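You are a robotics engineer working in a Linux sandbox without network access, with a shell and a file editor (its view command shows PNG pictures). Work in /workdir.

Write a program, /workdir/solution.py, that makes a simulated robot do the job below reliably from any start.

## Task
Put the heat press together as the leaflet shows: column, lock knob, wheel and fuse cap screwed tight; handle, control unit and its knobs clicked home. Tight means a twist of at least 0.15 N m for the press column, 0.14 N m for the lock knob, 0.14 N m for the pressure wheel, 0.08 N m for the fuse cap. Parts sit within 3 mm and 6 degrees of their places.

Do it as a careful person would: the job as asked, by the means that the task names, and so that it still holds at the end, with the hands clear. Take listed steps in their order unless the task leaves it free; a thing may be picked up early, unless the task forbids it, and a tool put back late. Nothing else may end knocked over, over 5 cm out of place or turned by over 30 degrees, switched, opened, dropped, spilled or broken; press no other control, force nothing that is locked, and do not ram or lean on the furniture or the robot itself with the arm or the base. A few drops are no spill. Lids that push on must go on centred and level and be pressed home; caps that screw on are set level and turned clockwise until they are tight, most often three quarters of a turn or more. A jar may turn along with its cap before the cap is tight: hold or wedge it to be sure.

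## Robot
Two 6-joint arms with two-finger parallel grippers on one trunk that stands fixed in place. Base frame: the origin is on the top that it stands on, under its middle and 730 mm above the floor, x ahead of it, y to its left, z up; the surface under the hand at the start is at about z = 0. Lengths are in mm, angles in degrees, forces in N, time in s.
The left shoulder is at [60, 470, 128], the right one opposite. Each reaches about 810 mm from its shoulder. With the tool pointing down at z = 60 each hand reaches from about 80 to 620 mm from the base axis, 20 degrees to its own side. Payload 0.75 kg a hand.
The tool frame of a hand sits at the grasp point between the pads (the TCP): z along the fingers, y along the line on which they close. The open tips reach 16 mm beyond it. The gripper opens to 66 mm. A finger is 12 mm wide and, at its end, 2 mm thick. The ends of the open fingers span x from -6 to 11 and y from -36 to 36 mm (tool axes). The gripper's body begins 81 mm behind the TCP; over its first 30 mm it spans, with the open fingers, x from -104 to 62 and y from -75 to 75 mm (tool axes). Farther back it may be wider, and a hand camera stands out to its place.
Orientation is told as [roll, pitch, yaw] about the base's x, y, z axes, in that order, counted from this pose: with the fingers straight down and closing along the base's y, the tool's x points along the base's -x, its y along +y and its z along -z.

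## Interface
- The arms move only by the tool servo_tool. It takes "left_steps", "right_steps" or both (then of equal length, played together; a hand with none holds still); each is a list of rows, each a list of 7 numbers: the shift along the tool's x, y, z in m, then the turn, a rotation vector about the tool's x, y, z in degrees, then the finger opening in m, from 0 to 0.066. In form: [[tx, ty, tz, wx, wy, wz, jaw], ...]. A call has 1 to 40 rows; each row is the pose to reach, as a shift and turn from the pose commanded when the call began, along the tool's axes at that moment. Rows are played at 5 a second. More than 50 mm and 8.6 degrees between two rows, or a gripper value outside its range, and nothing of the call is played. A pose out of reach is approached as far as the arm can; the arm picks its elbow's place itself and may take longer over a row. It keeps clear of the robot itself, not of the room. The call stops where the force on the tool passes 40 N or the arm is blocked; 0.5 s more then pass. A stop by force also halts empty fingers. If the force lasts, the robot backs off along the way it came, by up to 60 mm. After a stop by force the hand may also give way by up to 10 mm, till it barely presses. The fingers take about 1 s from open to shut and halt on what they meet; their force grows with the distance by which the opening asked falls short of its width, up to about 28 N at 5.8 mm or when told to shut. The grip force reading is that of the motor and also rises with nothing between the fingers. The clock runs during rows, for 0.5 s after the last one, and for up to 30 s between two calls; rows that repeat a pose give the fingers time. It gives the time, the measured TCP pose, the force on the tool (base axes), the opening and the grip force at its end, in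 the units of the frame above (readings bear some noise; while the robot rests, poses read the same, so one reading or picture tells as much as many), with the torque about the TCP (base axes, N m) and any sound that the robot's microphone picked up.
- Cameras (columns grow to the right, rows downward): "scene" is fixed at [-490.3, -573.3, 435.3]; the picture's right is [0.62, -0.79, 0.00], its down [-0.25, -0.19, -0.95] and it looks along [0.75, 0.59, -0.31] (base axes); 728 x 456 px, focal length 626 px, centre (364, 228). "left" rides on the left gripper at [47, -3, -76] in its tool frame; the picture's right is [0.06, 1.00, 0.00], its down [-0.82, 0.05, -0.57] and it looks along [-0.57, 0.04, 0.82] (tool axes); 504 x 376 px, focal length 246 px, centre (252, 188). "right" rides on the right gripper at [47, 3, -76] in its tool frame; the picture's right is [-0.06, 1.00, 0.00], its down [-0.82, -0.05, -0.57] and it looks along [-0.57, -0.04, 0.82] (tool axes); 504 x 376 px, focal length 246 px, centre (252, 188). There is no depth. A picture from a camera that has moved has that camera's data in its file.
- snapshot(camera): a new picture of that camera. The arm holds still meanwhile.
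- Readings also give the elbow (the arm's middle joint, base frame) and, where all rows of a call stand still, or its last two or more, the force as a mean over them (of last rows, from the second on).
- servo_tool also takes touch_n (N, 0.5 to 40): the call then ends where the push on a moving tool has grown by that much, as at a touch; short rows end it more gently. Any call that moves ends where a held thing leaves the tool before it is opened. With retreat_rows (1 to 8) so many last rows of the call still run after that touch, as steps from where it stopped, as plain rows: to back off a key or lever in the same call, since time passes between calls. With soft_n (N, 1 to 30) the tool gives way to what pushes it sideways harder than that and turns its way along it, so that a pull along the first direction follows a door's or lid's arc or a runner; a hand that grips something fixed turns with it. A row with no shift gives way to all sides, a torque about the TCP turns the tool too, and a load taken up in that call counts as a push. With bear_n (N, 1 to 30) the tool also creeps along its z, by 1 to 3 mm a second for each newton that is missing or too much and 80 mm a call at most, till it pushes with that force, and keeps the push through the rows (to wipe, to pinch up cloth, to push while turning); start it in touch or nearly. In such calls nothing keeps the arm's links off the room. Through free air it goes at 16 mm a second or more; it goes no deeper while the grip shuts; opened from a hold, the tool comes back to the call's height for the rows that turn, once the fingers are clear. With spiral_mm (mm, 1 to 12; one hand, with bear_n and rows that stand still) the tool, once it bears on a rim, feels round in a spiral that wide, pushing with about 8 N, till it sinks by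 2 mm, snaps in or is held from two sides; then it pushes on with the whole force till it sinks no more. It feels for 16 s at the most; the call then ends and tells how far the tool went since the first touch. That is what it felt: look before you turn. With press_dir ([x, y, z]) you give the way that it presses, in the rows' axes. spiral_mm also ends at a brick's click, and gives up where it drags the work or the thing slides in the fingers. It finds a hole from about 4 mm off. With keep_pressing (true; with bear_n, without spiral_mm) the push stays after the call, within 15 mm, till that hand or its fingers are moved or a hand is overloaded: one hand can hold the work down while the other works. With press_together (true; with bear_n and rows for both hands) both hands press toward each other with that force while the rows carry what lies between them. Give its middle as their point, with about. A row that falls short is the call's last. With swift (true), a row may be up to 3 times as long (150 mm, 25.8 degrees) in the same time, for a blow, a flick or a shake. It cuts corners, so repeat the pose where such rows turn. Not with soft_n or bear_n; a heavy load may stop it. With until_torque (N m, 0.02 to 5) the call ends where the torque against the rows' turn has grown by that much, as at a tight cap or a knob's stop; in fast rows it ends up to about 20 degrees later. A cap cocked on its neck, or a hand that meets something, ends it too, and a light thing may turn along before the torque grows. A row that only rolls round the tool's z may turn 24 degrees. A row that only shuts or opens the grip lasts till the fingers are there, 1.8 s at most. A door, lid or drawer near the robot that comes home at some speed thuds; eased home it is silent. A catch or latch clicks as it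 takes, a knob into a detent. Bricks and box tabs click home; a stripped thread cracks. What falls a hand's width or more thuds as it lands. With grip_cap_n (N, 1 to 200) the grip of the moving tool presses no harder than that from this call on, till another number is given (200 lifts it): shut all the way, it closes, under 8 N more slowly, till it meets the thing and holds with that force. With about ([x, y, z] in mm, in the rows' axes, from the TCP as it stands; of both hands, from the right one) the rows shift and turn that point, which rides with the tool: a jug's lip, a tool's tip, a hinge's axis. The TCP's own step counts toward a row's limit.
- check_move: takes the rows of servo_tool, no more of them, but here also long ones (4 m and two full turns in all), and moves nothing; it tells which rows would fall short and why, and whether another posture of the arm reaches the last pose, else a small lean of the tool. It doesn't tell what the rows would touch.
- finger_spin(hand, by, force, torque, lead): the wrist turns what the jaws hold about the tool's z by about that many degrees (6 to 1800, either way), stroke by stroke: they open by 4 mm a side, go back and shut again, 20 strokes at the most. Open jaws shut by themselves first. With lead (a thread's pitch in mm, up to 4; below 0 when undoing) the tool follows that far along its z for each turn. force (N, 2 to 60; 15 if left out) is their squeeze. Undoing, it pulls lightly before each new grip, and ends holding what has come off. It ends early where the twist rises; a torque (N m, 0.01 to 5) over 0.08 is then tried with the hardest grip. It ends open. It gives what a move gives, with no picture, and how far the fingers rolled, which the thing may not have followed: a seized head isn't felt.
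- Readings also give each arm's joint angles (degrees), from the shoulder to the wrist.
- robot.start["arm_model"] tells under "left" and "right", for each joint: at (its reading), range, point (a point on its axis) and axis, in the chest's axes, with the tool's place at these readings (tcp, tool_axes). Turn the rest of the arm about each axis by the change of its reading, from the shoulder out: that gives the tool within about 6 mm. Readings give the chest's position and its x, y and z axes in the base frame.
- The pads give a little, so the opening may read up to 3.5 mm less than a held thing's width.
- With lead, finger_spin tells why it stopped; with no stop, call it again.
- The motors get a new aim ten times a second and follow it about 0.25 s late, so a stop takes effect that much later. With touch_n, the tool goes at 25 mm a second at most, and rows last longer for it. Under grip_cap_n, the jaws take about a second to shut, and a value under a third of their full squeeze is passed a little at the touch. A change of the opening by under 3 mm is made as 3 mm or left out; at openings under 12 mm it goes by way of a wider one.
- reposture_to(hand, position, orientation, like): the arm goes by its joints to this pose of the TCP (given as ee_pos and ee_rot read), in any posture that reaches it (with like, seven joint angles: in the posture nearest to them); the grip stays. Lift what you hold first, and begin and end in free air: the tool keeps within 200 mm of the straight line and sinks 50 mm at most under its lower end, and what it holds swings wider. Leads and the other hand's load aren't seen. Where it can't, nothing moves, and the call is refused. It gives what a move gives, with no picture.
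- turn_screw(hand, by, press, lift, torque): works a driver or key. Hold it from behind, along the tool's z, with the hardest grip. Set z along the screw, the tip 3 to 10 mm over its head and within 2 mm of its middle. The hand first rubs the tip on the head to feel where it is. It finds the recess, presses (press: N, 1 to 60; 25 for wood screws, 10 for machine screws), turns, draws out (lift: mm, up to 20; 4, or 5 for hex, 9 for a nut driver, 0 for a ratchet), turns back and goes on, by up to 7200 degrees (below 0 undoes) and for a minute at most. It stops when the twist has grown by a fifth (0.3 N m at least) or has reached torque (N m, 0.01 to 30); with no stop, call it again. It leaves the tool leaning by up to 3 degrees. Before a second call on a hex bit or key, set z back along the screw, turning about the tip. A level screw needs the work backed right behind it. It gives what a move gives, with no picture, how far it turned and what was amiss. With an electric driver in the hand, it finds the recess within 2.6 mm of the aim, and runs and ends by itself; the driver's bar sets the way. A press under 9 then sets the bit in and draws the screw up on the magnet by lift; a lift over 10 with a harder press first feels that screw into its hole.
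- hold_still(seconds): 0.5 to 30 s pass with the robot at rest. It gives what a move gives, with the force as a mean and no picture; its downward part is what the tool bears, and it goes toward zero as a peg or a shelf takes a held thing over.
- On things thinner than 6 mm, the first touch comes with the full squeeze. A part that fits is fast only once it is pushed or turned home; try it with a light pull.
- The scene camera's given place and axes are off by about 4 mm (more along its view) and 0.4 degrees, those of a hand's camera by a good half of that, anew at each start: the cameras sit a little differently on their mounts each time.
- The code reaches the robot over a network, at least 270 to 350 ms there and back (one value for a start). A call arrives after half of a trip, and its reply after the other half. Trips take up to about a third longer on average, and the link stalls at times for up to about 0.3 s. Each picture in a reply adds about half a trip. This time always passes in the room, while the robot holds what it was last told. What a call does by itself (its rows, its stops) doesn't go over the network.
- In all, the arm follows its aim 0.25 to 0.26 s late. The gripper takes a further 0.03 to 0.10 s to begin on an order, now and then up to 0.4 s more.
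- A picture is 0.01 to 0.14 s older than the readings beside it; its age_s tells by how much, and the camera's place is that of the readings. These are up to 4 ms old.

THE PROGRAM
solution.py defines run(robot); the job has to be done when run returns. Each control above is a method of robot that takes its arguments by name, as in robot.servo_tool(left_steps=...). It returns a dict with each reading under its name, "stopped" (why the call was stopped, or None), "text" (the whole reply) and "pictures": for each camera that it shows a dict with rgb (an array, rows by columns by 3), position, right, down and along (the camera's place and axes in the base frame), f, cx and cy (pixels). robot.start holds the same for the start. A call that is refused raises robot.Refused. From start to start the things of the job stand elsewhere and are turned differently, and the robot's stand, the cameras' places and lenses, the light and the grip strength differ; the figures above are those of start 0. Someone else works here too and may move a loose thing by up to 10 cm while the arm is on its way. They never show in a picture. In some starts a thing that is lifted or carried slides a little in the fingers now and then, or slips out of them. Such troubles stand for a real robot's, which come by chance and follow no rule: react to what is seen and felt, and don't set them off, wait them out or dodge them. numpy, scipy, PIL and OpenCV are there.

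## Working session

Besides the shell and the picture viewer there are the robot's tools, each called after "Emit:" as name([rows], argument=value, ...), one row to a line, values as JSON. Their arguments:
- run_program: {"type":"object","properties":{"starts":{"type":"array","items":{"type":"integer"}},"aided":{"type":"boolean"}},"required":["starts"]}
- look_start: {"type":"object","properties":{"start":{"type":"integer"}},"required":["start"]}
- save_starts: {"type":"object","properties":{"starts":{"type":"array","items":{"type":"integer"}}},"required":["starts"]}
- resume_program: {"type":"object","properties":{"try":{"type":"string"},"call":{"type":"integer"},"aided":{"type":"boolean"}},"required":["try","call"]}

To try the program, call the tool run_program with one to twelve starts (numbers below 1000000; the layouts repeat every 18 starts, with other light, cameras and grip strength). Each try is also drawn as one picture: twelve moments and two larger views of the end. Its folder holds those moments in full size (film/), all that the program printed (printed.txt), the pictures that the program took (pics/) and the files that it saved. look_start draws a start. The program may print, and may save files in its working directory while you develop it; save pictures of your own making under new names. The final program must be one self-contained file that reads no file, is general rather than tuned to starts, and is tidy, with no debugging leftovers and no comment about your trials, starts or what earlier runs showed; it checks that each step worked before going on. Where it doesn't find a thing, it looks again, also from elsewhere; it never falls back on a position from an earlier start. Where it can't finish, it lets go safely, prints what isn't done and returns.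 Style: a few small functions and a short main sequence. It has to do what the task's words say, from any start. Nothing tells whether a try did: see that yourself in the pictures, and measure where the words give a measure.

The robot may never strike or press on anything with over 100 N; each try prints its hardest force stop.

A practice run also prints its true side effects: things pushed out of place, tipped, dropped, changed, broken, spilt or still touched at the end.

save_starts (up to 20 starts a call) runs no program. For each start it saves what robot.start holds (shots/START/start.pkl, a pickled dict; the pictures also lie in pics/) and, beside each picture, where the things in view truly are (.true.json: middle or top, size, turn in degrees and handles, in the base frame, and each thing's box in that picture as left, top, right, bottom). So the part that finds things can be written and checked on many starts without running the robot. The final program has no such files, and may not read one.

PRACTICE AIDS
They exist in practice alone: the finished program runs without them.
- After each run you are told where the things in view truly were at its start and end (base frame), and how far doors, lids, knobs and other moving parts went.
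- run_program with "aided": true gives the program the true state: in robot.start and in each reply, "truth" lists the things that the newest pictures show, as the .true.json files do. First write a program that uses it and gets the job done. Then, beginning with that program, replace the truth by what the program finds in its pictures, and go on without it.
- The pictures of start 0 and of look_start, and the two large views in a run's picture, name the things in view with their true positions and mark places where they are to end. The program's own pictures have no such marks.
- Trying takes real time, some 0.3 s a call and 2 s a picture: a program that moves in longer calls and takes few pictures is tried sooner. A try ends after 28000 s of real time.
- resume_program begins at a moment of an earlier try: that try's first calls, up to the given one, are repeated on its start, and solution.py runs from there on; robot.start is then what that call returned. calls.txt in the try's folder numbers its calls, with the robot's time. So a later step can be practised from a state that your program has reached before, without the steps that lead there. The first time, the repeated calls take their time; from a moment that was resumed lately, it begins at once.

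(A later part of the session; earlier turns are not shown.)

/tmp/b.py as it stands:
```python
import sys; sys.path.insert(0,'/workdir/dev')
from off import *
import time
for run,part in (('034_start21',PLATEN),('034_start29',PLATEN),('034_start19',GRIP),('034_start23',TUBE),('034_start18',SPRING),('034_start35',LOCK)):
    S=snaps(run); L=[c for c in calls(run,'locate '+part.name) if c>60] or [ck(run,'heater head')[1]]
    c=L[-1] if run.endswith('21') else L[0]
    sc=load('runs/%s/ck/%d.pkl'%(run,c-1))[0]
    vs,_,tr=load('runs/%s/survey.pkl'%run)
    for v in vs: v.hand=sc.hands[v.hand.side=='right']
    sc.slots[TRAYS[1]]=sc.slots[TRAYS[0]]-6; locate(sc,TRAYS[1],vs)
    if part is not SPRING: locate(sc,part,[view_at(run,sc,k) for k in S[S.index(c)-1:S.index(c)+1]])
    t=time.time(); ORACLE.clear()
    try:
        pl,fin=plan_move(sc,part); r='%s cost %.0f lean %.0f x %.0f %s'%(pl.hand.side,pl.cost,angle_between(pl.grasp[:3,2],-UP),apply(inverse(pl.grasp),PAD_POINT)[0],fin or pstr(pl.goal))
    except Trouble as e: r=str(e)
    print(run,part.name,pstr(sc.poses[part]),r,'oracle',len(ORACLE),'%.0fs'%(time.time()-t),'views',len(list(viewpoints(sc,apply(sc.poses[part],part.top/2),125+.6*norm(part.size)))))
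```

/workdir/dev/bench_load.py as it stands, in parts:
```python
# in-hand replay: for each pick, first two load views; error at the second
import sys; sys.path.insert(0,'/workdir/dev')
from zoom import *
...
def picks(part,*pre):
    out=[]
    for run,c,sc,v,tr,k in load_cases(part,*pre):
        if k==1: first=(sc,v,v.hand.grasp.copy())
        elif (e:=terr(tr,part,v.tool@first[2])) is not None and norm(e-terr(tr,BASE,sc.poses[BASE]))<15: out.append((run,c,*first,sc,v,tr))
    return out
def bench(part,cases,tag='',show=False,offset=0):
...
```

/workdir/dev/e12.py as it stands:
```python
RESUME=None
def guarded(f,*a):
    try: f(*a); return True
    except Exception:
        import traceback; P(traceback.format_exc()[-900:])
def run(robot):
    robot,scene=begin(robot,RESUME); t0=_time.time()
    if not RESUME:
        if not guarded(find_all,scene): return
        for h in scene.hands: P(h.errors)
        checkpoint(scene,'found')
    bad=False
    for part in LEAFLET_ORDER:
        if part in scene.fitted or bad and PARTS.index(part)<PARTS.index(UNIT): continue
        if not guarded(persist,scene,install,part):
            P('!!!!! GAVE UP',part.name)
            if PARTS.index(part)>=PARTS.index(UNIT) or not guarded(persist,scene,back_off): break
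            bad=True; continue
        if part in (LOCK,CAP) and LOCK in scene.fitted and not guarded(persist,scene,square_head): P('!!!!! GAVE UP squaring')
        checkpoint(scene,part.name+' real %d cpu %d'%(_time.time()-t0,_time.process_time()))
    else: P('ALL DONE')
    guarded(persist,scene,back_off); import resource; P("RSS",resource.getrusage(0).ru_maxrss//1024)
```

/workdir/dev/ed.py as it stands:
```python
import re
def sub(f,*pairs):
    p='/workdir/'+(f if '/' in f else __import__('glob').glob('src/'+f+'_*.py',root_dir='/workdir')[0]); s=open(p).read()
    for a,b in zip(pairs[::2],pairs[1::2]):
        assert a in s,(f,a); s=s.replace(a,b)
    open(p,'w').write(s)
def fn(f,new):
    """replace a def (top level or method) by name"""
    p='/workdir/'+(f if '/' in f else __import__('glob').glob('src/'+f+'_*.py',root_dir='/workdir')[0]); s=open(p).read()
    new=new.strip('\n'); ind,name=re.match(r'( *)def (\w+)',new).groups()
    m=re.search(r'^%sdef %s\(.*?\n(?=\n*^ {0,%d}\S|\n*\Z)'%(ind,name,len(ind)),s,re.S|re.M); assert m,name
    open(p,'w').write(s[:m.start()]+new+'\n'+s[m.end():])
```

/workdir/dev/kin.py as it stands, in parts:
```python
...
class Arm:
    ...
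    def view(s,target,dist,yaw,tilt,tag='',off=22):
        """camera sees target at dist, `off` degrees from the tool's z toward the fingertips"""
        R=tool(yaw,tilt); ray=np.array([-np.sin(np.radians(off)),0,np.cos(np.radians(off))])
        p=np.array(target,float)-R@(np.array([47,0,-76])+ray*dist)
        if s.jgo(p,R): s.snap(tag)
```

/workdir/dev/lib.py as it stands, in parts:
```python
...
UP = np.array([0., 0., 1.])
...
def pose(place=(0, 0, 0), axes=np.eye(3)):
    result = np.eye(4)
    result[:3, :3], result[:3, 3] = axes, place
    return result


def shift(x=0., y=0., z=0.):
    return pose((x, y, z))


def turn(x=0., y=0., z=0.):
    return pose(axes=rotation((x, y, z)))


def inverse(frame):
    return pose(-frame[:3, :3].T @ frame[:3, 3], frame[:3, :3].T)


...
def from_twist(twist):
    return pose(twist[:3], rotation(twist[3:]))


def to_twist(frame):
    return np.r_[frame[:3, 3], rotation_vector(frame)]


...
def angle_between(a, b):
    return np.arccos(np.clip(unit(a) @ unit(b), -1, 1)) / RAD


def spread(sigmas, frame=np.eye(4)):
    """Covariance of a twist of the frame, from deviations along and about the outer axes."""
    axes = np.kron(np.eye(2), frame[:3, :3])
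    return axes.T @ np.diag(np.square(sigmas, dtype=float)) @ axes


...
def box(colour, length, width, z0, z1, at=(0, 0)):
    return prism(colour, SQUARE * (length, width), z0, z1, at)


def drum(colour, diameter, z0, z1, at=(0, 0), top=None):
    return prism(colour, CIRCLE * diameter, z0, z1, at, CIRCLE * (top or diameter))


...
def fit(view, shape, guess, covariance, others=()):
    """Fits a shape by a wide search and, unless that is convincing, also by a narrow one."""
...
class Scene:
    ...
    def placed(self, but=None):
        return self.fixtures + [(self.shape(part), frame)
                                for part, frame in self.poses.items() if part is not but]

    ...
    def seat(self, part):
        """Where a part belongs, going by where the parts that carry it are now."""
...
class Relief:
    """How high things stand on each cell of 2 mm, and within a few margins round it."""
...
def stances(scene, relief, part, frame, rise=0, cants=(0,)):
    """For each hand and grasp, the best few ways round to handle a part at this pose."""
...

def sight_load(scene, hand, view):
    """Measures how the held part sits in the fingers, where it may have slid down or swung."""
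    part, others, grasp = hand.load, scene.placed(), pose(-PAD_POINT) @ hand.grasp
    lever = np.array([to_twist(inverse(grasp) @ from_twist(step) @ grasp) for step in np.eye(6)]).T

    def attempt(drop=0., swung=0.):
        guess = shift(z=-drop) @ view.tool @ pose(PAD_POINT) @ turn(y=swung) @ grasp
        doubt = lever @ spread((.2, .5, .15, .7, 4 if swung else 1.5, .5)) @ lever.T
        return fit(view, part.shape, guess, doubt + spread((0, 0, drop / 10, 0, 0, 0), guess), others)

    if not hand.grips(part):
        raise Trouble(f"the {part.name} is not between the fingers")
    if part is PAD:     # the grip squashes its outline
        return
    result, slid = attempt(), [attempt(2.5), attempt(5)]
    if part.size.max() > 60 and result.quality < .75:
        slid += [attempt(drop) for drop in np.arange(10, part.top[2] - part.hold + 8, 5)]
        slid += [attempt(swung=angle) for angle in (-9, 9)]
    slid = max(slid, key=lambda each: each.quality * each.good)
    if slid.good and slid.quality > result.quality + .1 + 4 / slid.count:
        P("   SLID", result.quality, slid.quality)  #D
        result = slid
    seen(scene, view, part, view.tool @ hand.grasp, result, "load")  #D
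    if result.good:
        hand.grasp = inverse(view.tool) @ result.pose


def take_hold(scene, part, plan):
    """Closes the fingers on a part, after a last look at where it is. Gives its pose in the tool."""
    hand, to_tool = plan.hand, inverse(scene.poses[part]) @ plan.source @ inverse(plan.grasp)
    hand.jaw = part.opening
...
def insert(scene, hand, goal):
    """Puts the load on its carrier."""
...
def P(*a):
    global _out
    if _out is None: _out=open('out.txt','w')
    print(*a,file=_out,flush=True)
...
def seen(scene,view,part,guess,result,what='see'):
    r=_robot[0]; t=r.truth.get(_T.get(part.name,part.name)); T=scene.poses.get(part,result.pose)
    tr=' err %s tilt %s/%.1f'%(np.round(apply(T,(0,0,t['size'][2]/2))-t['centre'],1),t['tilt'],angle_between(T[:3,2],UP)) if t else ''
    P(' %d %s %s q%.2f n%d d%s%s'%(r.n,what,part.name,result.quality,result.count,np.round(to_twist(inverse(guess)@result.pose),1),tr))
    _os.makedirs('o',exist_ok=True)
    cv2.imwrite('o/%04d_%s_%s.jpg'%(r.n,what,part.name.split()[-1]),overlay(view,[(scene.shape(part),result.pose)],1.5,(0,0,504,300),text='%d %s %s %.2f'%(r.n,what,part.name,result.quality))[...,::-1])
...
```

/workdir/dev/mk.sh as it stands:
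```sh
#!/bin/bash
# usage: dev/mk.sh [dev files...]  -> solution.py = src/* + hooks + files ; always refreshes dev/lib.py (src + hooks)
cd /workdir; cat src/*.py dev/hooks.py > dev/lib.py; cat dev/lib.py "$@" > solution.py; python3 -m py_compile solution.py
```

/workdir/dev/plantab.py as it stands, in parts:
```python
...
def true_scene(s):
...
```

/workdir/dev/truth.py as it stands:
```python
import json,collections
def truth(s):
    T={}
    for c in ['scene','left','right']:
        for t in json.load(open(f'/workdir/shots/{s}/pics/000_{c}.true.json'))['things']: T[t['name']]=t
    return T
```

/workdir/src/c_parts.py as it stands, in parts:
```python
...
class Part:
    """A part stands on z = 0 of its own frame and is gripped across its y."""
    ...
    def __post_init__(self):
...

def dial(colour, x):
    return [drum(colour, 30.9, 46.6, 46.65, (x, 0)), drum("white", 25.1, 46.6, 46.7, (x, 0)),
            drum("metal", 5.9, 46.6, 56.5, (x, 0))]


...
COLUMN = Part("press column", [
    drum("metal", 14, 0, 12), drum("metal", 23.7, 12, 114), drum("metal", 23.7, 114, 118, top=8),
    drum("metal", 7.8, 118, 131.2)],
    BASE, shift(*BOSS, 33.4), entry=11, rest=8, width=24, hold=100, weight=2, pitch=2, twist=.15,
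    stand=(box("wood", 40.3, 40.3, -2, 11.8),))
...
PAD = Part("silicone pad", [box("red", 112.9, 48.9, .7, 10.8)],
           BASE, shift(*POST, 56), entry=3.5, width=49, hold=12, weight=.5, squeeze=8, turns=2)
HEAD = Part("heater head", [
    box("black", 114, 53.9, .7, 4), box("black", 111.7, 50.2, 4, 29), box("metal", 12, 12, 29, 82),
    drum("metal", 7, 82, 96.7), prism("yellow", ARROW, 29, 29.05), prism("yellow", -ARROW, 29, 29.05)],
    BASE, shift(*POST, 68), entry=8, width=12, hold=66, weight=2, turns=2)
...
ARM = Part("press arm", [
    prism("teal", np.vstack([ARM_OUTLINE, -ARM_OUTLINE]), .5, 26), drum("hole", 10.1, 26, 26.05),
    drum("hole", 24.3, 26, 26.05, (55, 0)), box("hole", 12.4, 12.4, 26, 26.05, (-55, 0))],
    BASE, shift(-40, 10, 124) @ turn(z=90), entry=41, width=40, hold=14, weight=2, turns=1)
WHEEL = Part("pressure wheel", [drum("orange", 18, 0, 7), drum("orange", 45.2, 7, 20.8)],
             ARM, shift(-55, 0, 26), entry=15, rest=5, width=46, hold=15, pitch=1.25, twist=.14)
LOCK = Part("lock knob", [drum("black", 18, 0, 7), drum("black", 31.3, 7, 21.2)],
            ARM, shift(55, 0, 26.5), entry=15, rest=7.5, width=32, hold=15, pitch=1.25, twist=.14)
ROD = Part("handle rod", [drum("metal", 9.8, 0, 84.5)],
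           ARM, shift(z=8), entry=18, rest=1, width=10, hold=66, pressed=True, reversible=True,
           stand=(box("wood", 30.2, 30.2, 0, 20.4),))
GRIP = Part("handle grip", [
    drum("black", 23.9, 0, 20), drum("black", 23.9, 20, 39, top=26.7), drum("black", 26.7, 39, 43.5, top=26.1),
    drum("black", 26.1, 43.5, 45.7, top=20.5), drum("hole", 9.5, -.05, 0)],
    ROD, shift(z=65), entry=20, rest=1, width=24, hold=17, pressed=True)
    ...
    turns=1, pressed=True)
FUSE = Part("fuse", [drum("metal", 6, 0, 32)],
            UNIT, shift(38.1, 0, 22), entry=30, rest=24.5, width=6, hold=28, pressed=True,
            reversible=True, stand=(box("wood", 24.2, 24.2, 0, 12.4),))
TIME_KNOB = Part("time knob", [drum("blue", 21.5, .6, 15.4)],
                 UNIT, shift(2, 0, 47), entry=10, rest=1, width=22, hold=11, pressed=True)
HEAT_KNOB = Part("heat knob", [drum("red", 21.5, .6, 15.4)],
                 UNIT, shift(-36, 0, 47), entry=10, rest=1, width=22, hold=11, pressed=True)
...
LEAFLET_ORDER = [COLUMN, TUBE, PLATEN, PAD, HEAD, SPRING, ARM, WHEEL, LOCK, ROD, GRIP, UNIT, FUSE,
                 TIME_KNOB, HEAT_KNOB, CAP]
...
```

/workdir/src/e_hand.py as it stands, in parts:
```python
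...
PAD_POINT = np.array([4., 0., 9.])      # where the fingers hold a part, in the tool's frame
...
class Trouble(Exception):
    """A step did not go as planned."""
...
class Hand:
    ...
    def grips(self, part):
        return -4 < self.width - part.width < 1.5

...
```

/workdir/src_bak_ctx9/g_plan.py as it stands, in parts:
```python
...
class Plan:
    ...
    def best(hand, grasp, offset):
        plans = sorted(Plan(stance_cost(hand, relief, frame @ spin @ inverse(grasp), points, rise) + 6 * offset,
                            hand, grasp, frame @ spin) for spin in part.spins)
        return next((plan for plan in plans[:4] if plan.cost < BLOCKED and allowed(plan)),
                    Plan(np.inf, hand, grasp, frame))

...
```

```bash
cd /workdir && cat > /tmp/e5.py <<'EOF'
import sys; sys.path.insert(0,'/workdir/dev')
from ed import *
fn('h','''
def sight_load(scene, hand, view):
    """Measures how the held part sits in the fingers, where it may have slid down or swung."""
    part, others, grasp = hand.load, scene.placed(), pose(-PAD_POINT) @ hand.grasp
    lever = np.array([to_twist(inverse(grasp) @ from_twist(step) @ grasp) for step in np.eye(6)]).T

    def attempt(play=.2, drop=0., swung=0.):
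        guess = shift(z=-drop) @ view.tool @ pose(PAD_POINT) @ turn(y=swung) @ grasp
        doubt = lever @ spread((play, .5, .75 * play, .7, 4 if swung else 1.5, .5)) @ lever.T
        return fit(view, part.shape, guess, doubt + spread((0, 0, drop / 10, 0, 0, 0), guess), others)

    def merit(moved):       # a picture shows height poorly, so a change of it needs strong evidence
        change = abs((moved.pose - view.tool @ hand.grasp)[2, 3])
        return moved.good * (moved.quality - .1 - min(.08 * change, .4))

    if not hand.grips(part):
        raise Trouble(f"the {part.name} is not between the fingers")
    if part is PAD:     # the grip squashes its outline
        return
    result, moved = attempt(), [attempt(1.2), attempt(drop=2.5), attempt(drop=5)]
    if part.size.max() > 60 and result.quality < .75:
        moved += [attempt(drop=drop) for drop in np.arange(10, part.top[2] - part.hold + 8, 5)]
        moved += [attempt(swung=angle) for angle in (-9, 9)]
    if merit(best := max(moved, key=merit)) > max(result.quality, 0):
        P("   SLID", result.quality, best.quality)  #D
        result = best
    seen(scene, view, part, view.tool @ hand.grasp, result, "load")  #D
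    if result.good:
        hand.grasp = inverse(view.tool) @ result.pose
''')
sub('c','''[drum("black", 18, 0, 7), drum("black", 31.3, 7, 21.2)]''','''[drum("black", 18, 0, 7.5), drum("black", 31.5, 7.5, 19.8), drum("black", 28.2, 19.8, 21.9)]''')
EOF
python3 /tmp/e5.py; dev/mk.sh dev/e12.py; (python3 dev/bench_load.py 'colu|tube|platen|head|spring|arm' 034 036 > /tmp/o1 2>&1 &  python3 dev/bench_load.py 'wheel|knob|rod|grip|unit|fuse' 034 036 > /tmp/o2 2>&1; wait); cat /tmp/o1 /tmp/o2
```

```text
press column   16 q [0.46 0.61] prior x   0.5/0.9/1.3 z  -0.7/1.5/2.2 | x   0.5/0.7/1.3 y  -0.0/0.7/1.1 z  -0.5/1.0/2.5 tilt   0.4/0.5/0.8 slid 6
  slid 4       16 q [0.39 0.63] prior x   0.5/0.9/1.3 z  -0.7/1.5/2.2 | x   0.7/1.3/2.6 y  -0.2/0.8/1.2 z   3.3/3.9/6.9 tilt   0.4/0.5/1.9 slid 11
spacer tube    15 q [0.82 0.93] prior x  -0.0/0.7/0.9 z   0.3/0.6/2.1 | x   0.3/0.4/0.8 y   0.3/0.5/1.8 z   0.6/0.8/2.1 tilt   0.4/0.8/1.0 slid 3
  slid 4       15 q [0.78 0.9 ] prior x  -0.0/0.7/0.9 z   0.3/0.6/2.1 | x   0.5/0.9/1.5 y   0.3/0.5/1.7 z   2.3/3.1/4.7 tilt   0.6/0.7/1.3 slid 13
lower platen   21 q [0.69 0.85] prior x   0.8/1.4/4.1 z   1.0/1.3/3.1 | x   0.3/1.2/3.8 y  -0.2/1.0/2.4 z   1.1/1.5/3.0 tilt   0.6/0.8/1.9 slid 2
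  slid 4       21 q [0.53 0.78] prior x   0.8/1.4/4.1 z   1.0/1.3/3.1 | x   0.5/1.3/3.8 y   0.0/1.0/2.4 z   5.1/5.3/7.1 tilt   2.4/3.4/8.1 slid 7
heater head    11 q [0.78 0.85] prior x   0.6/0.9/1.3 z   0.9/1.2/1.6 | x   0.6/0.8/1.1 y  -0.3/0.6/0.9 z   1.1/1.2/1.6 tilt   0.6/0.7/1.3 slid 0
  slid 4       11 q [0.52 0.81] prior x   0.6/0.9/1.3 z   0.9/1.2/1.6 | x   0.8/0.9/1.2 y  -0.2/0.9/1.0 z   4.6/5.1/5.4 tilt   0.9/1.1/2.1 slid 3
coil spring    10 q [0.71 0.85] prior x   0.4/0.6/2.2 z   0.7/1.1/4.1 | x   0.2/0.5/1.7 y   0.2/0.6/0.9 z   1.3/2.3/4.4 tilt   0.6/0.9/1.5 slid 7
  slid 4       10 q [0.82 0.89] prior x   0.4/0.6/2.2 z   0.7/1.1/4.1 | x   1.7/2.0/3.5 y   0.1/0.7/1.0 z   4.3/4.8/6.7 tilt   0.6/0.9/2.2 slid 11
press arm      10 q [0.87 0.93] prior x   0.3/1.3/2.1 z   1.2/1.5/1.9 | x   0.7/1.0/1.7 y  -0.4/0.7/1.4 z   1.1/1.2/1.6 tilt   0.3/0.4/0.8 slid 0
  slid 4       10 q [0.53 0.91] prior x   0.3/1.3/2.1 z   1.2/1.5/1.9 | x   0.4/1.1/1.5 y  -0.8/0.9/1.8 z   4.4/4.9/5.7 tilt   0.4/3.3/4.1 slid 4
pressure wheel 10 q [0.76 0.87] prior x   0.7/1.3/2.2 z   0.5/2.2/6.3 | x   0.5/0.8/2.9 y  -0.7/1.2/1.7 z   0.8/1.7/6.3 tilt   1.7/2.0/2.9 slid 4
  slid 4       10 q [0.77 0.87] prior x   0.7/1.3/2.2 z   0.5/2.2/6.3 | x   1.5/1.8/2.8 y  -0.7/1.2/1.8 z   1.8/2.0/2.7 tilt   1.2/1.5/2.9 slid 14
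lock knob      13 q [0.26 0.59] prior x   1.3/1.7/2.8 z  -0.0/3.6/5.1 | x   0.7/1.5/2.9 y   0.3/0.9/1.8 z   0.5/2.6/5.1 tilt   0.9/15.0/83.5 slid 7
  slid 4       13 q [0.27 0.66] prior x   1.3/1.7/2.8 z  -0.0/3.6/5.1 | x   1.1/1.6/5.4 y   0.3/0.9/1.8 z   1.9/2.7/9.1 tilt   1.5/15.2/83.5 slid 15
handle rod     9 q [0.78 0.86] prior x  -0.7/1.3/2.2 z   0.8/0.9/1.4 | x  -1.2/1.3/3.5 y   1.0/1.3/2.0 z   0.7/0.9/1.5 tilt   0.6/1.3/4.8 slid 1
  slid 4       9 q [0.73 0.83] prior x  -0.7/1.3/2.2 z   0.8/0.9/1.4 | x  -0.5/0.9/1.5 y   1.1/1.3/2.0 z   4.7/4.8/5.4 tilt   1.8/1.9/2.3 slid 0
handle grip    10 q [0.69 0.83] prior x  -0.3/0.9/1.9 z   0.7/1.0/2.4 | x  -0.3/1.8/2.2 y   0.3/0.5/0.9 z   1.1/1.3/2.4 tilt   1.0/1.7/173.3 slid 4
  slid 4       10 q [0.53 0.83] prior x  -0.3/0.9/1.9 z   0.7/1.0/2.4 | x  -0.4/1.5/2.1 y   0.1/0.5/0.9 z   1.6/2.6/6.5 tilt   0.6/1.0/173.6 slid 10
control unit   25 q [0.75 0.88] prior x   0.9/1.2/4.1 z   0.2/0.7/6.3 | x   0.9/1.3/3.6 y  -0.1/1.0/2.1 z   0.4/0.7/1.5 tilt   0.4/0.5/22.5 slid 5
  slid 4       25 q [0.75 0.89] prior x   0.9/1.2/4.1 z   0.2/0.7/6.3 | x   0.9/1.2/4.3 y  -0.1/1.0/2.0 z   0.4/0.7/3.9 tilt   0.3/0.5/22.5 slid 26
fuse           16 q [0.49 0.73] prior x   0.3/1.1/1.6 z   0.5/0.8/1.7 | x   0.6/0.9/1.8 y   0.3/1.0/1.8 z   0.5/0.7/1.8 tilt   0.4/0.5/0.7 slid 3
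  slid 4       16 q [0.27 0.65] prior x   0.3/1.1/1.6 z   0.5/0.8/1.7 | x   0.6/1.1/2.7 y   0.4/1.0/1.9 z   4.5/4.8/5.4 tilt   0.4/0.6/1.4 slid 9
time knob      16 q [0.82 0.95] prior x  -0.3/1.1/2.2 z   0.5/0.9/1.6 | x   0.1/0.8/1.9 y   0.4/0.8/1.3 z   0.5/0.7/1.6 tilt   0.8/1.4/176.9 slid 6
  slid 4       16 q [0.77 0.94] prior x  -0.3/1.1/2.2 z   0.5/0.9/1.6 | x   0.8/1.1/2.4 y   0.4/0.8/1.2 z   1.8/2.4/4.7 tilt   0.6/0.8/176.9 slid 20
heat knob      16 q [0.8  0.94] prior x  -0.1/1.1/2.7 z   0.3/1.3/9.7 | x   0.3/0.6/1.6 y   0.1/0.7/2.1 z   0.2/1.3/9.5 tilt   0.8/1.1/177.7 slid 7
  slid 4       16 q [0.75 0.92] prior x  -0.1/1.1/2.7 z   0.3/1.3/9.7 | x   0.6/1.2/2.3 y   0.0/0.7/2.1 z   1.2/1.9/13.5 tilt   0.8/0.9/176.8 slid 21
fuse cap       5 q [0.89 0.97] prior x  -0.3/1.3/1.6 z   0.5/0.8/2.4 | x   0.5/0.9/1.1 y  -0.3/0.6/0.7 z   0.6/0.8/2.0 tilt   1.2/1.3/1.7 slid 3
  slid 4       5 q [0.89 0.95] prior x  -0.3/1.3/1.6 z   0.5/0.8/2.4 | x   1.2/1.7/3.2 y  -0.2/0.6/0.7 z   1.9/2.6/5.1 tilt   0.6/0.7/1.2 slid 7
```

```bash
cd /workdir && sed -i 's/min(.08 \* change, .4)/min(.04 * change, .3)/' src/h_work.py && dev/mk.sh dev/e12.py && cat > /tmp/l2.py <<'EOF'
import sys; sys.path.insert(0,'/workdir/dev')
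from bench_load import *
def setshape(p,shape): p.shape=shape; p.__post_init__()
cs=picks(COLUMN,'034','036')
bench(COLUMN,cs,'old')
for a,b,c in (('mirror','mirror','mirror'),('mirror','metal','metal'),('metal','mirror','metal'),('mirror','black','metal'),('metal','black','metal')):
    setshape(COLUMN,[drum(a, 14, 0, 12), drum(a, 23.7, 12, 114), drum(b, 23.7, 114, 118, top=8),drum(c, 7.8, 118, 131.2)])
    bench(COLUMN,cs,a[:3]+b[:3]+c[:3])
EOF
python3 /tmp/l2.py & python3 dev/zoom.py "press column" 100 036; wait
```

```text
old            16 q [0.53 0.68] prior x   0.5/0.9/1.3 z  -0.7/1.5/2.2 | x   0.5/0.8/1.8 y  -0.0/0.7/1.1 z   0.1/0.9/2.5 tilt   0.3/0.5/0.6 slid 11
mirmirmir      16 q [0.71 0.79] prior x   0.5/0.9/1.3 z  -0.7/1.5/2.2 | x   0.4/0.7/1.8 y  -0.1/0.7/1.1 z  -0.1/0.8/1.4 tilt   0.4/0.5/0.6 slid 9
mirmetmet      16 q [0.69 0.74] prior x   0.5/0.9/1.3 z  -0.7/1.5/2.2 | x   0.5/0.7/1.2 y  -0.1/0.7/1.1 z  -0.4/0.7/2.6 tilt   0.3/0.4/0.9 slid 4
metmirmet      16 q [0.58 0.66] prior x   0.5/0.9/1.3 z  -0.7/1.5/2.2 | x   0.4/0.6/1.2 y  -0.0/0.7/1.1 z  -0.5/0.7/2.2 tilt   0.4/0.4/0.9 slid 3
mirblamet      16 q [0.62 0.69] prior x   0.5/0.9/1.3 z  -0.7/1.5/2.2 | x   0.4/0.8/1.7 y  -0.1/0.7/1.2 z  -0.3/1.2/2.2 tilt   0.3/0.4/1.8 slid 5
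metblamet      16 q [0.48 0.57] prior x   0.5/0.9/1.3 z  -0.7/1.5/2.2 | x   0.1/1.2/3.5 y  -0.2/0.7/1.1 z  -0.5/0.8/3.2 tilt   0.5/0.7/6.1 slid 9
```

View /workdir/view/m.png

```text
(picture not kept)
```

```bash
cd /workdir && cat > /tmp/l2.py <<'EOF'
import sys; sys.path.insert(0,'/workdir/dev')
from bench_load import *
import bench_see
def setshape(p,shape): p.shape=shape; p.__post_init__()
def col(z,c,d=21,zz=1.5): return [drum('mirror', 14, 0, 12), drum('mirror', 23.7, 12, z), drum('mirror', 23.7, z, z+zz, top=d),drum('black',d,z+zz,z+zz+.05),drum(c, 7.8, z+zz, 131.2)]
if sys.argv[1]=='a':
  cs=picks(COLUMN,'034','036')
  for z,c in ((113,'metal'),(114.5,'metal'),(116,'metal'),(114.5,'mirror')):
    setshape(COLUMN,col(z,c)); bench(COLUMN,cs,str(z)+c[:3])
else:
  bench_see.bench('column','036',verbose=False)
  for z,c in ((114.5,'metal'),(114.5,'mirror')):
    setshape(COLUMN,col(z,c)); bench_see.bench('column','036',verbose=False)
EOF
python3 /tmp/l2.py a > /tmp/o1 & python3 /tmp/l2.py b; wait; cat /tmp/o1
```

```text
press column    68 old [0.44 0.72] new [0.46 0.72] err [1.21 2.15] > [1.14 2.13] z 0.3
press column    69 old [0.43 0.72] new [0.73 0.83] err [1.2  2.15] > [1.14 2.13] z 0.2
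press column    69 old [0.43 0.72] new [0.77 0.85] err [1.2  2.15] > [1.14 2.13] z 0.2
113met         16 q [0.7  0.77] prior x   0.5/0.9/1.3 z  -0.7/1.5/2.2 | x   0.6/0.9/1.9 y  -0.1/0.7/1.1 z   1.5/1.7/3.8 tilt   0.4/0.4/0.7 slid 15
114.5met       16 q [0.71 0.79] prior x   0.5/0.9/1.3 z  -0.7/1.5/2.2 | x   0.5/0.7/1.2 y  -0.1/0.7/1.1 z  -0.2/0.5/2.4 tilt   0.3/0.5/0.8 slid 6
116met         16 q [0.74 0.8 ] prior x   0.5/0.9/1.3 z  -0.7/1.5/2.2 | x   0.7/0.9/1.6 y  -0.1/0.7/1.1 z  -0.9/1.3/1.9 tilt   0.4/0.4/0.6 slid 3
114.5mir       16 q [0.73 0.79] prior x   0.5/0.9/1.3 z  -0.7/1.5/2.2 | x   0.5/0.7/1.2 y  -0.1/0.7/1.1 z  -0.2/0.5/1.4 tilt   0.3/0.5/0.8 slid 6
```

```bash
cd /workdir && cat > /tmp/e6.py <<'EOF'
import sys; sys.path.insert(0,'/workdir/dev')
from ed import *
sub('c','''    drum("metal", 14, 0, 12), drum("metal", 23.7, 12, 114), drum("metal", 23.7, 114, 118, top=8),
    drum("metal", 7.8, 118, 131.2)],''','''    drum("mirror", 14, 0, 12), drum("mirror", 23.7, 12, 115), drum("mirror", 23.7, 115, 116.5, top=21),
    drum("black", 21, 116.5, 116.55), drum("mirror", 7.8, 116.5, 131.2)],''',
'''[drum("orange", 18, 0, 7), drum("orange", 45.2, 7, 20.8)]''','''[drum("orange", 18, 0, 7), drum("orange", 45.2, 7, 20.8), bore(7.5)]''',
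'''LOCK = Part("lock knob", [drum("black", 18, 0, 7.5), drum("black", 31.5, 7.5, 19.8), drum("black", 28.2, 19.8, 21.9)],
            ARM,''','''LOCK = Part("lock knob", [
    drum("black", 18, 0, 7.5), drum("black", 31.5, 7.5, 19.8), drum("black", 28.2, 19.8, 21.9)],
    ARM,''','''drum("hole", 9.5, -.05, 0)]''','''bore(9.5)]''',
'''[drum("blue", 21.5, .6, 15.4)]''','''[drum("blue", 21.5, .6, 15.4), bore(6.4, .6)]''',
'''[drum("red", 21.5, .6, 15.4)]''','''[drum("red", 21.5, .6, 15.4), bore(6.4, .6)]''',
'''def dial(colour, x):''','''def bore(diameter, z=0.):
    return drum("hole", diameter, z - .05, z)


def dial(colour, x):''')
EOF
python3 /tmp/e6.py; dev/mk.sh dev/e12.py; cat > /tmp/l3.py <<'EOF'
import sys; sys.path.insert(0,'/workdir/dev')
from bench_load import *
import bench_see
def mirror():
    for p in (ROD,FUSE,HEAD):
        for s in p.shape:
            if s.colour=='metal': s.colour='mirror'
if sys.argv[1]=='a':
  C={p:picks(p,'034','036') for p in (ROD,FUSE,HEAD)}
  for k in (0,1):
    for p in C: bench(p,C[p]); bench(p,C[p],' slid',offset=3)
    mirror()
else:
  for k in (0,1):
    bench_see.bench('rod|fuse$|head|lock','036',verbose=False); mirror()
EOF
python3 /tmp/l3.py a > /tmp/o1 & python3 /tmp/l3.py b; wait; cat /tmp/o1
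```

```text
heater head     86 old [0.6  0.83] new [0.62 0.83] err [1.23 2.32] > [1.14 2.26] z 0.7
lock knob       49 old [0.56 0.78] new [0.61 0.83] err [1.49 3.14] > [1.27 2.71] z -0.1
handle rod      40 old [0.39 0.79] new [0.39 0.79] err [1.19 2.51] > [1.14 2.02] z 0.2
fuse            16 old [0.53 0.79] new [0.52 0.79] err [1.74 3.14] > [1.73 3.13] z 0.9
heater head     86 old [0.6  0.83] new [0.65 0.86] err [1.23 2.32] > [1.11 2.26] z 0.6
lock knob       49 old [0.56 0.78] new [0.61 0.83] err [1.49 3.14] > [1.27 2.71] z -0.1
handle rod      40 old [0.39 0.79] new [0.73 0.86] err [1.19 2.51] > [1.11 1.98] z 0.2
fuse            16 old [0.53 0.79] new [0.72 0.82] err [1.74 3.14] > [1.73 3.12] z 0.9
handle rod     9 q [0.81 0.87] prior x  -0.7/1.3/2.2 z   0.8/0.9/1.4 | x  -1.2/1.3/3.5 y   1.0/1.3/2.0 z   0.7/0.9/1.5 tilt   0.6/1.6/4.8 slid 2
 slid          9 q [0.74 0.85] prior x  -0.7/1.3/2.2 z   0.8/0.9/1.4 | x  -0.5/1.2/2.0 y   1.1/1.4/2.0 z   3.4/3.9/4.4 tilt   1.3/1.7/5.8 slid 2
fuse           16 q [0.49 0.76] prior x   0.3/1.1/1.6 z   0.5/0.8/1.7 | x   0.6/1.0/1.8 y   0.3/1.0/1.8 z   0.4/0.7/1.8 tilt   0.3/0.5/0.7 slid 4
 slid          16 q [0.4  0.64] prior x   0.3/1.1/1.6 z   0.5/0.8/1.7 | x   0.6/1.3/2.1 y   0.4/1.0/1.8 z   3.3/3.4/3.9 tilt   0.3/0.6/1.0 slid 10
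heater head    11 q [0.78 0.85] prior x   0.6/0.9/1.3 z   0.9/1.2/1.6 | x   0.6/0.8/1.1 y  -0.3/0.6/0.9 z   1.1/1.2/1.6 tilt   0.6/0.7/1.3 slid 0
 slid          11 q [0.75 0.85] prior x   0.6/0.9/1.3 z   0.9/1.2/1.6 | x   0.6/0.9/1.1 y  -0.3/0.7/0.9 z   1.4/1.8/4.2 tilt   0.7/1.2/1.6 slid 9
handle rod     9 q [0.79 0.88] prior x  -0.7/1.3/2.2 z   0.8/0.9/1.4 | x  -1.2/1.3/3.2 y   1.0/1.3/2.0 z   0.7/0.9/1.5 tilt   0.3/1.1/4.0 slid 1
 slid          9 q [0.78 0.87] prior x  -0.7/1.3/2.2 z   0.8/0.9/1.4 | x  -0.5/1.2/4.1 y   1.1/1.3/2.0 z   3.5/4.0/4.4 tilt   1.3/1.4/7.4 slid 3
fuse           16 q [0.49 0.78] prior x   0.3/1.1/1.6 z   0.5/0.8/1.7 | x   0.6/1.0/1.8 y   0.3/1.0/1.8 z   0.4/0.7/1.7 tilt   0.3/0.5/0.7 slid 4
 slid          16 q [0.43 0.71] prior x   0.3/1.1/1.6 z   0.5/0.8/1.7 | x   0.6/1.1/1.8 y   0.4/1.0/1.8 z   3.2/3.3/3.7 tilt   0.3/0.5/0.8 slid 10
heater head    11 q [0.84 0.9 ] prior x   0.6/0.9/1.3 z   0.9/1.2/1.6 | x   0.6/0.8/1.1 y  -0.4/0.6/0.9 z   1.1/1.2/1.6 tilt   0.6/0.8/1.3 slid 0
 slid          11 q [0.83 0.9 ] prior x   0.6/0.9/1.3 z   0.9/1.2/1.6 | x   0.6/0.9/1.1 y  -0.3/0.6/0.9 z   1.3/1.5/2.2 tilt   0.7/0.8/1.8 slid 11
```

```bash
cd /workdir && cat > /tmp/e7.py <<'EOF'
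import sys; sys.path.insert(0,'/workdir/dev')
from ed import *
sub('c','box("metal", 12, 12, 29, 82)','box("mirror", 12, 12, 29, 82)','drum("metal", 7, 82, 96.7)','drum("mirror", 7, 82, 96.7)',
'drum("metal", 9.8, 0, 84.5)','drum("mirror", 9.8, 0, 84.5)','drum("metal", 6, 0, 32)','drum("mirror", 6, 0, 32)')
EOF
grep -c 'drum("mirror", 6, 0, 32)' src/c_parts.py || python3 /tmp/e7.py; dev/mk.sh dev/e12.py; free -m; grep -h "CHECKPOINT fuse cap" runs/036*/out.txt; grep -h RSS runs/036*/out.txt | tr '\n' ' '; (python3 dev/plantab.py 2 7 9 10 11 12 > /tmp/o1 2>&1 & python3 /tmp/b.py; python3 dev/plantab.py 13 14; wait; cat /tmp/o1)
```

```text
0
               total        used        free      shared  buff/cache   available
Mem:            3984         326        3700          13         163        3658
Swap:              0           0           0
== CHECKPOINT fuse cap real 2802 cpu 190 call 1410
== CHECKPOINT fuse cap real 2489 cpu 185 call 1294
== CHECKPOINT fuse cap real 995 cpu 125 call 616
== CHECKPOINT fuse cap real 2639 cpu 179 call 1369
== CHECKPOINT fuse cap real 2532 cpu 195 call 1338
== CHECKPOINT fuse cap real 2395 cpu 188 call 1359
== CHECKPOINT fuse cap real 3112 cpu 234 call 1769
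RSS 311 RSS 312 RSS 314 RSS 313 RSS 314 RSS 313 RSS 314 RSS 314 034_start21 lower platen (164.6 309.5 0.2) yaw 99.8 tilt 0.1 left cost 377 lean 0 x 25 (175.0 60.0 0.0) yaw -90.0 tilt 0.0 oracle 20 4s views 9
034_start29 lower platen (212.5 405.0 6.1) yaw 88.7 tilt 0.1 left cost 94 lean 10 x -0 True oracle 7 0s views 6
034_start19 handle grip (92.8 -79.4 13.4) yaw 114.3 tilt 90.0 right cost 233 lean 120 x -0 (246.4 -94.8 18.6) yaw -123.4 tilt 90.0 oracle 46 6s views 5
034_start23 spacer tube (141.5 367.6 -3.0) yaw -0.0 tilt 0.1 left cost 84 lean 30 x 0 True oracle 1 1s views 6
034_start18 coil spring (66.6 322.3 -0.0) yaw 0.2 tilt 0.0 left cost 86 lean 20 x 0 True oracle 12 1s views 5
034_start35 lock knob (170.1 -173.9 0.9) yaw 0.9 tilt 8.8 right cost 84 lean 40 x 0 True oracle 0 1s views 13
   column   tube     platen   pad      head     spring   arm      wheel    knob     rod      grip     unit     fuse     knob     knob     cap     
13 l 0:0    l 0:32   l 0:26   l 0:8    l 0:10   l 0:42   l 0:5    r20:37      -     r30:61   r50:129  r 0>99   r40:78   r30:68   r20:43   r30:94   329/0 329/0 329/0 259/0 22s
14 l 0:0    l 0:32   l 0:15   l 0:15   l10:30   l10:75   l 0:9    r 0:9       -     r20:37   r50:121  r10:66   r20:54   r20:55   r10:92      -     329/0 329/0 329/0 238/0 15s
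   column   tube     platen   pad      head     spring   arm      wheel    knob     rod      grip     unit     fuse     knob     knob     cap     
 2 l 0:0    l 0:34   l 0:11   l 0:10   l10:20   l10:52   l 0:3    r 0:18   r30:121  r20:41   r50:110  r 0>96      -     r20:70   r20:45      -     329/0 329/0 329/0 231/0 19s
 7 l20:41   l30:86   l 0:10   l 0:9    l 0:2    l 0:44   l10:27   r30:65   r10:31   r30:49   r50:102  r 0:11   r 0:1    r 0:11   r10:27      -     119/10 329/0 147/20 329/10 10s
 9 l 0:13      -     l 0:8    l 0:6    l 0:4    l 0:47   l 0:7    l20:33      -     r40:85   r60:358  r 0:10   r10:16   r 0:14   r 0:21   r 0:25   329/0 329/0 329/0 231/10 15s
10 l10:17   l20:62   l10:29   l10:29   l20:49   l20:82   l20:59   l20:37   r10:27   r30:47   r50:107  r 0>88   r40:103  r 0>82   l30:72      -     189/10 133/30 175/10 329/10 20s
11 l 0:0    l 0:31   l 0:39   l 0:20   l10:35   l20:81   l 0:13   r20:48   l20:47   r30:47   r60:133  r 0>105  r40:85   r30:74   r20:49      -     329/0 189/10 329/0 238/0 23s
12 l30:47   l30:101  l 0:4    l 0:7    l 0:21      -     l20:53   r20:51   r 0:0       -     r60:122  r 0:21   r 0:0    r 0:11   r10:27   r 0:12   329/0 140/0 329/0 329/10 14s
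```

```bash
cd /workdir && cat > /tmp/p5.py <<'EOF'
import sys; sys.path.insert(0,'/workdir/dev')
from plantab import *
sc=true_scene(9); print({k:(t['centre'],t['yaw'],t['tilt']) for k,t in truth(9).items() if 'grip' in k or 'tray' in k})
for p in LEAFLET_ORDER[:10]: sc.in_stand.discard(p); sc.poses[p]=sc.poses[p.carrier]@p.seat
rel=Relief(sc,but=GRIP); tk=stances(sc,rel,GRIP,sc.poses[GRIP]); ft=stances(sc,rel,GRIP,shift(z=1)@sc.seat(GRIP),37)
for a,b in zip(tk,ft):
    if a[0].cost<1000 and b[0].cost<1000: print(a[0].hand.side,round(angle_between(a[0].grasp[:3,2],-UP)),round(a[0].cost),round(b[0].cost))
EOF
python3 /tmp/p5.py
```

```text
{'handle grip': ([132.0, -354.0, 13.0], -116.0, 86), 'control tray': ([350.0, -250.0, 13.0], -90.0, 0)}
right 70 102 61
right 60 246 52
right 50 88 49
right 50 280 43
right 60 78 47
right 70 97 61
```

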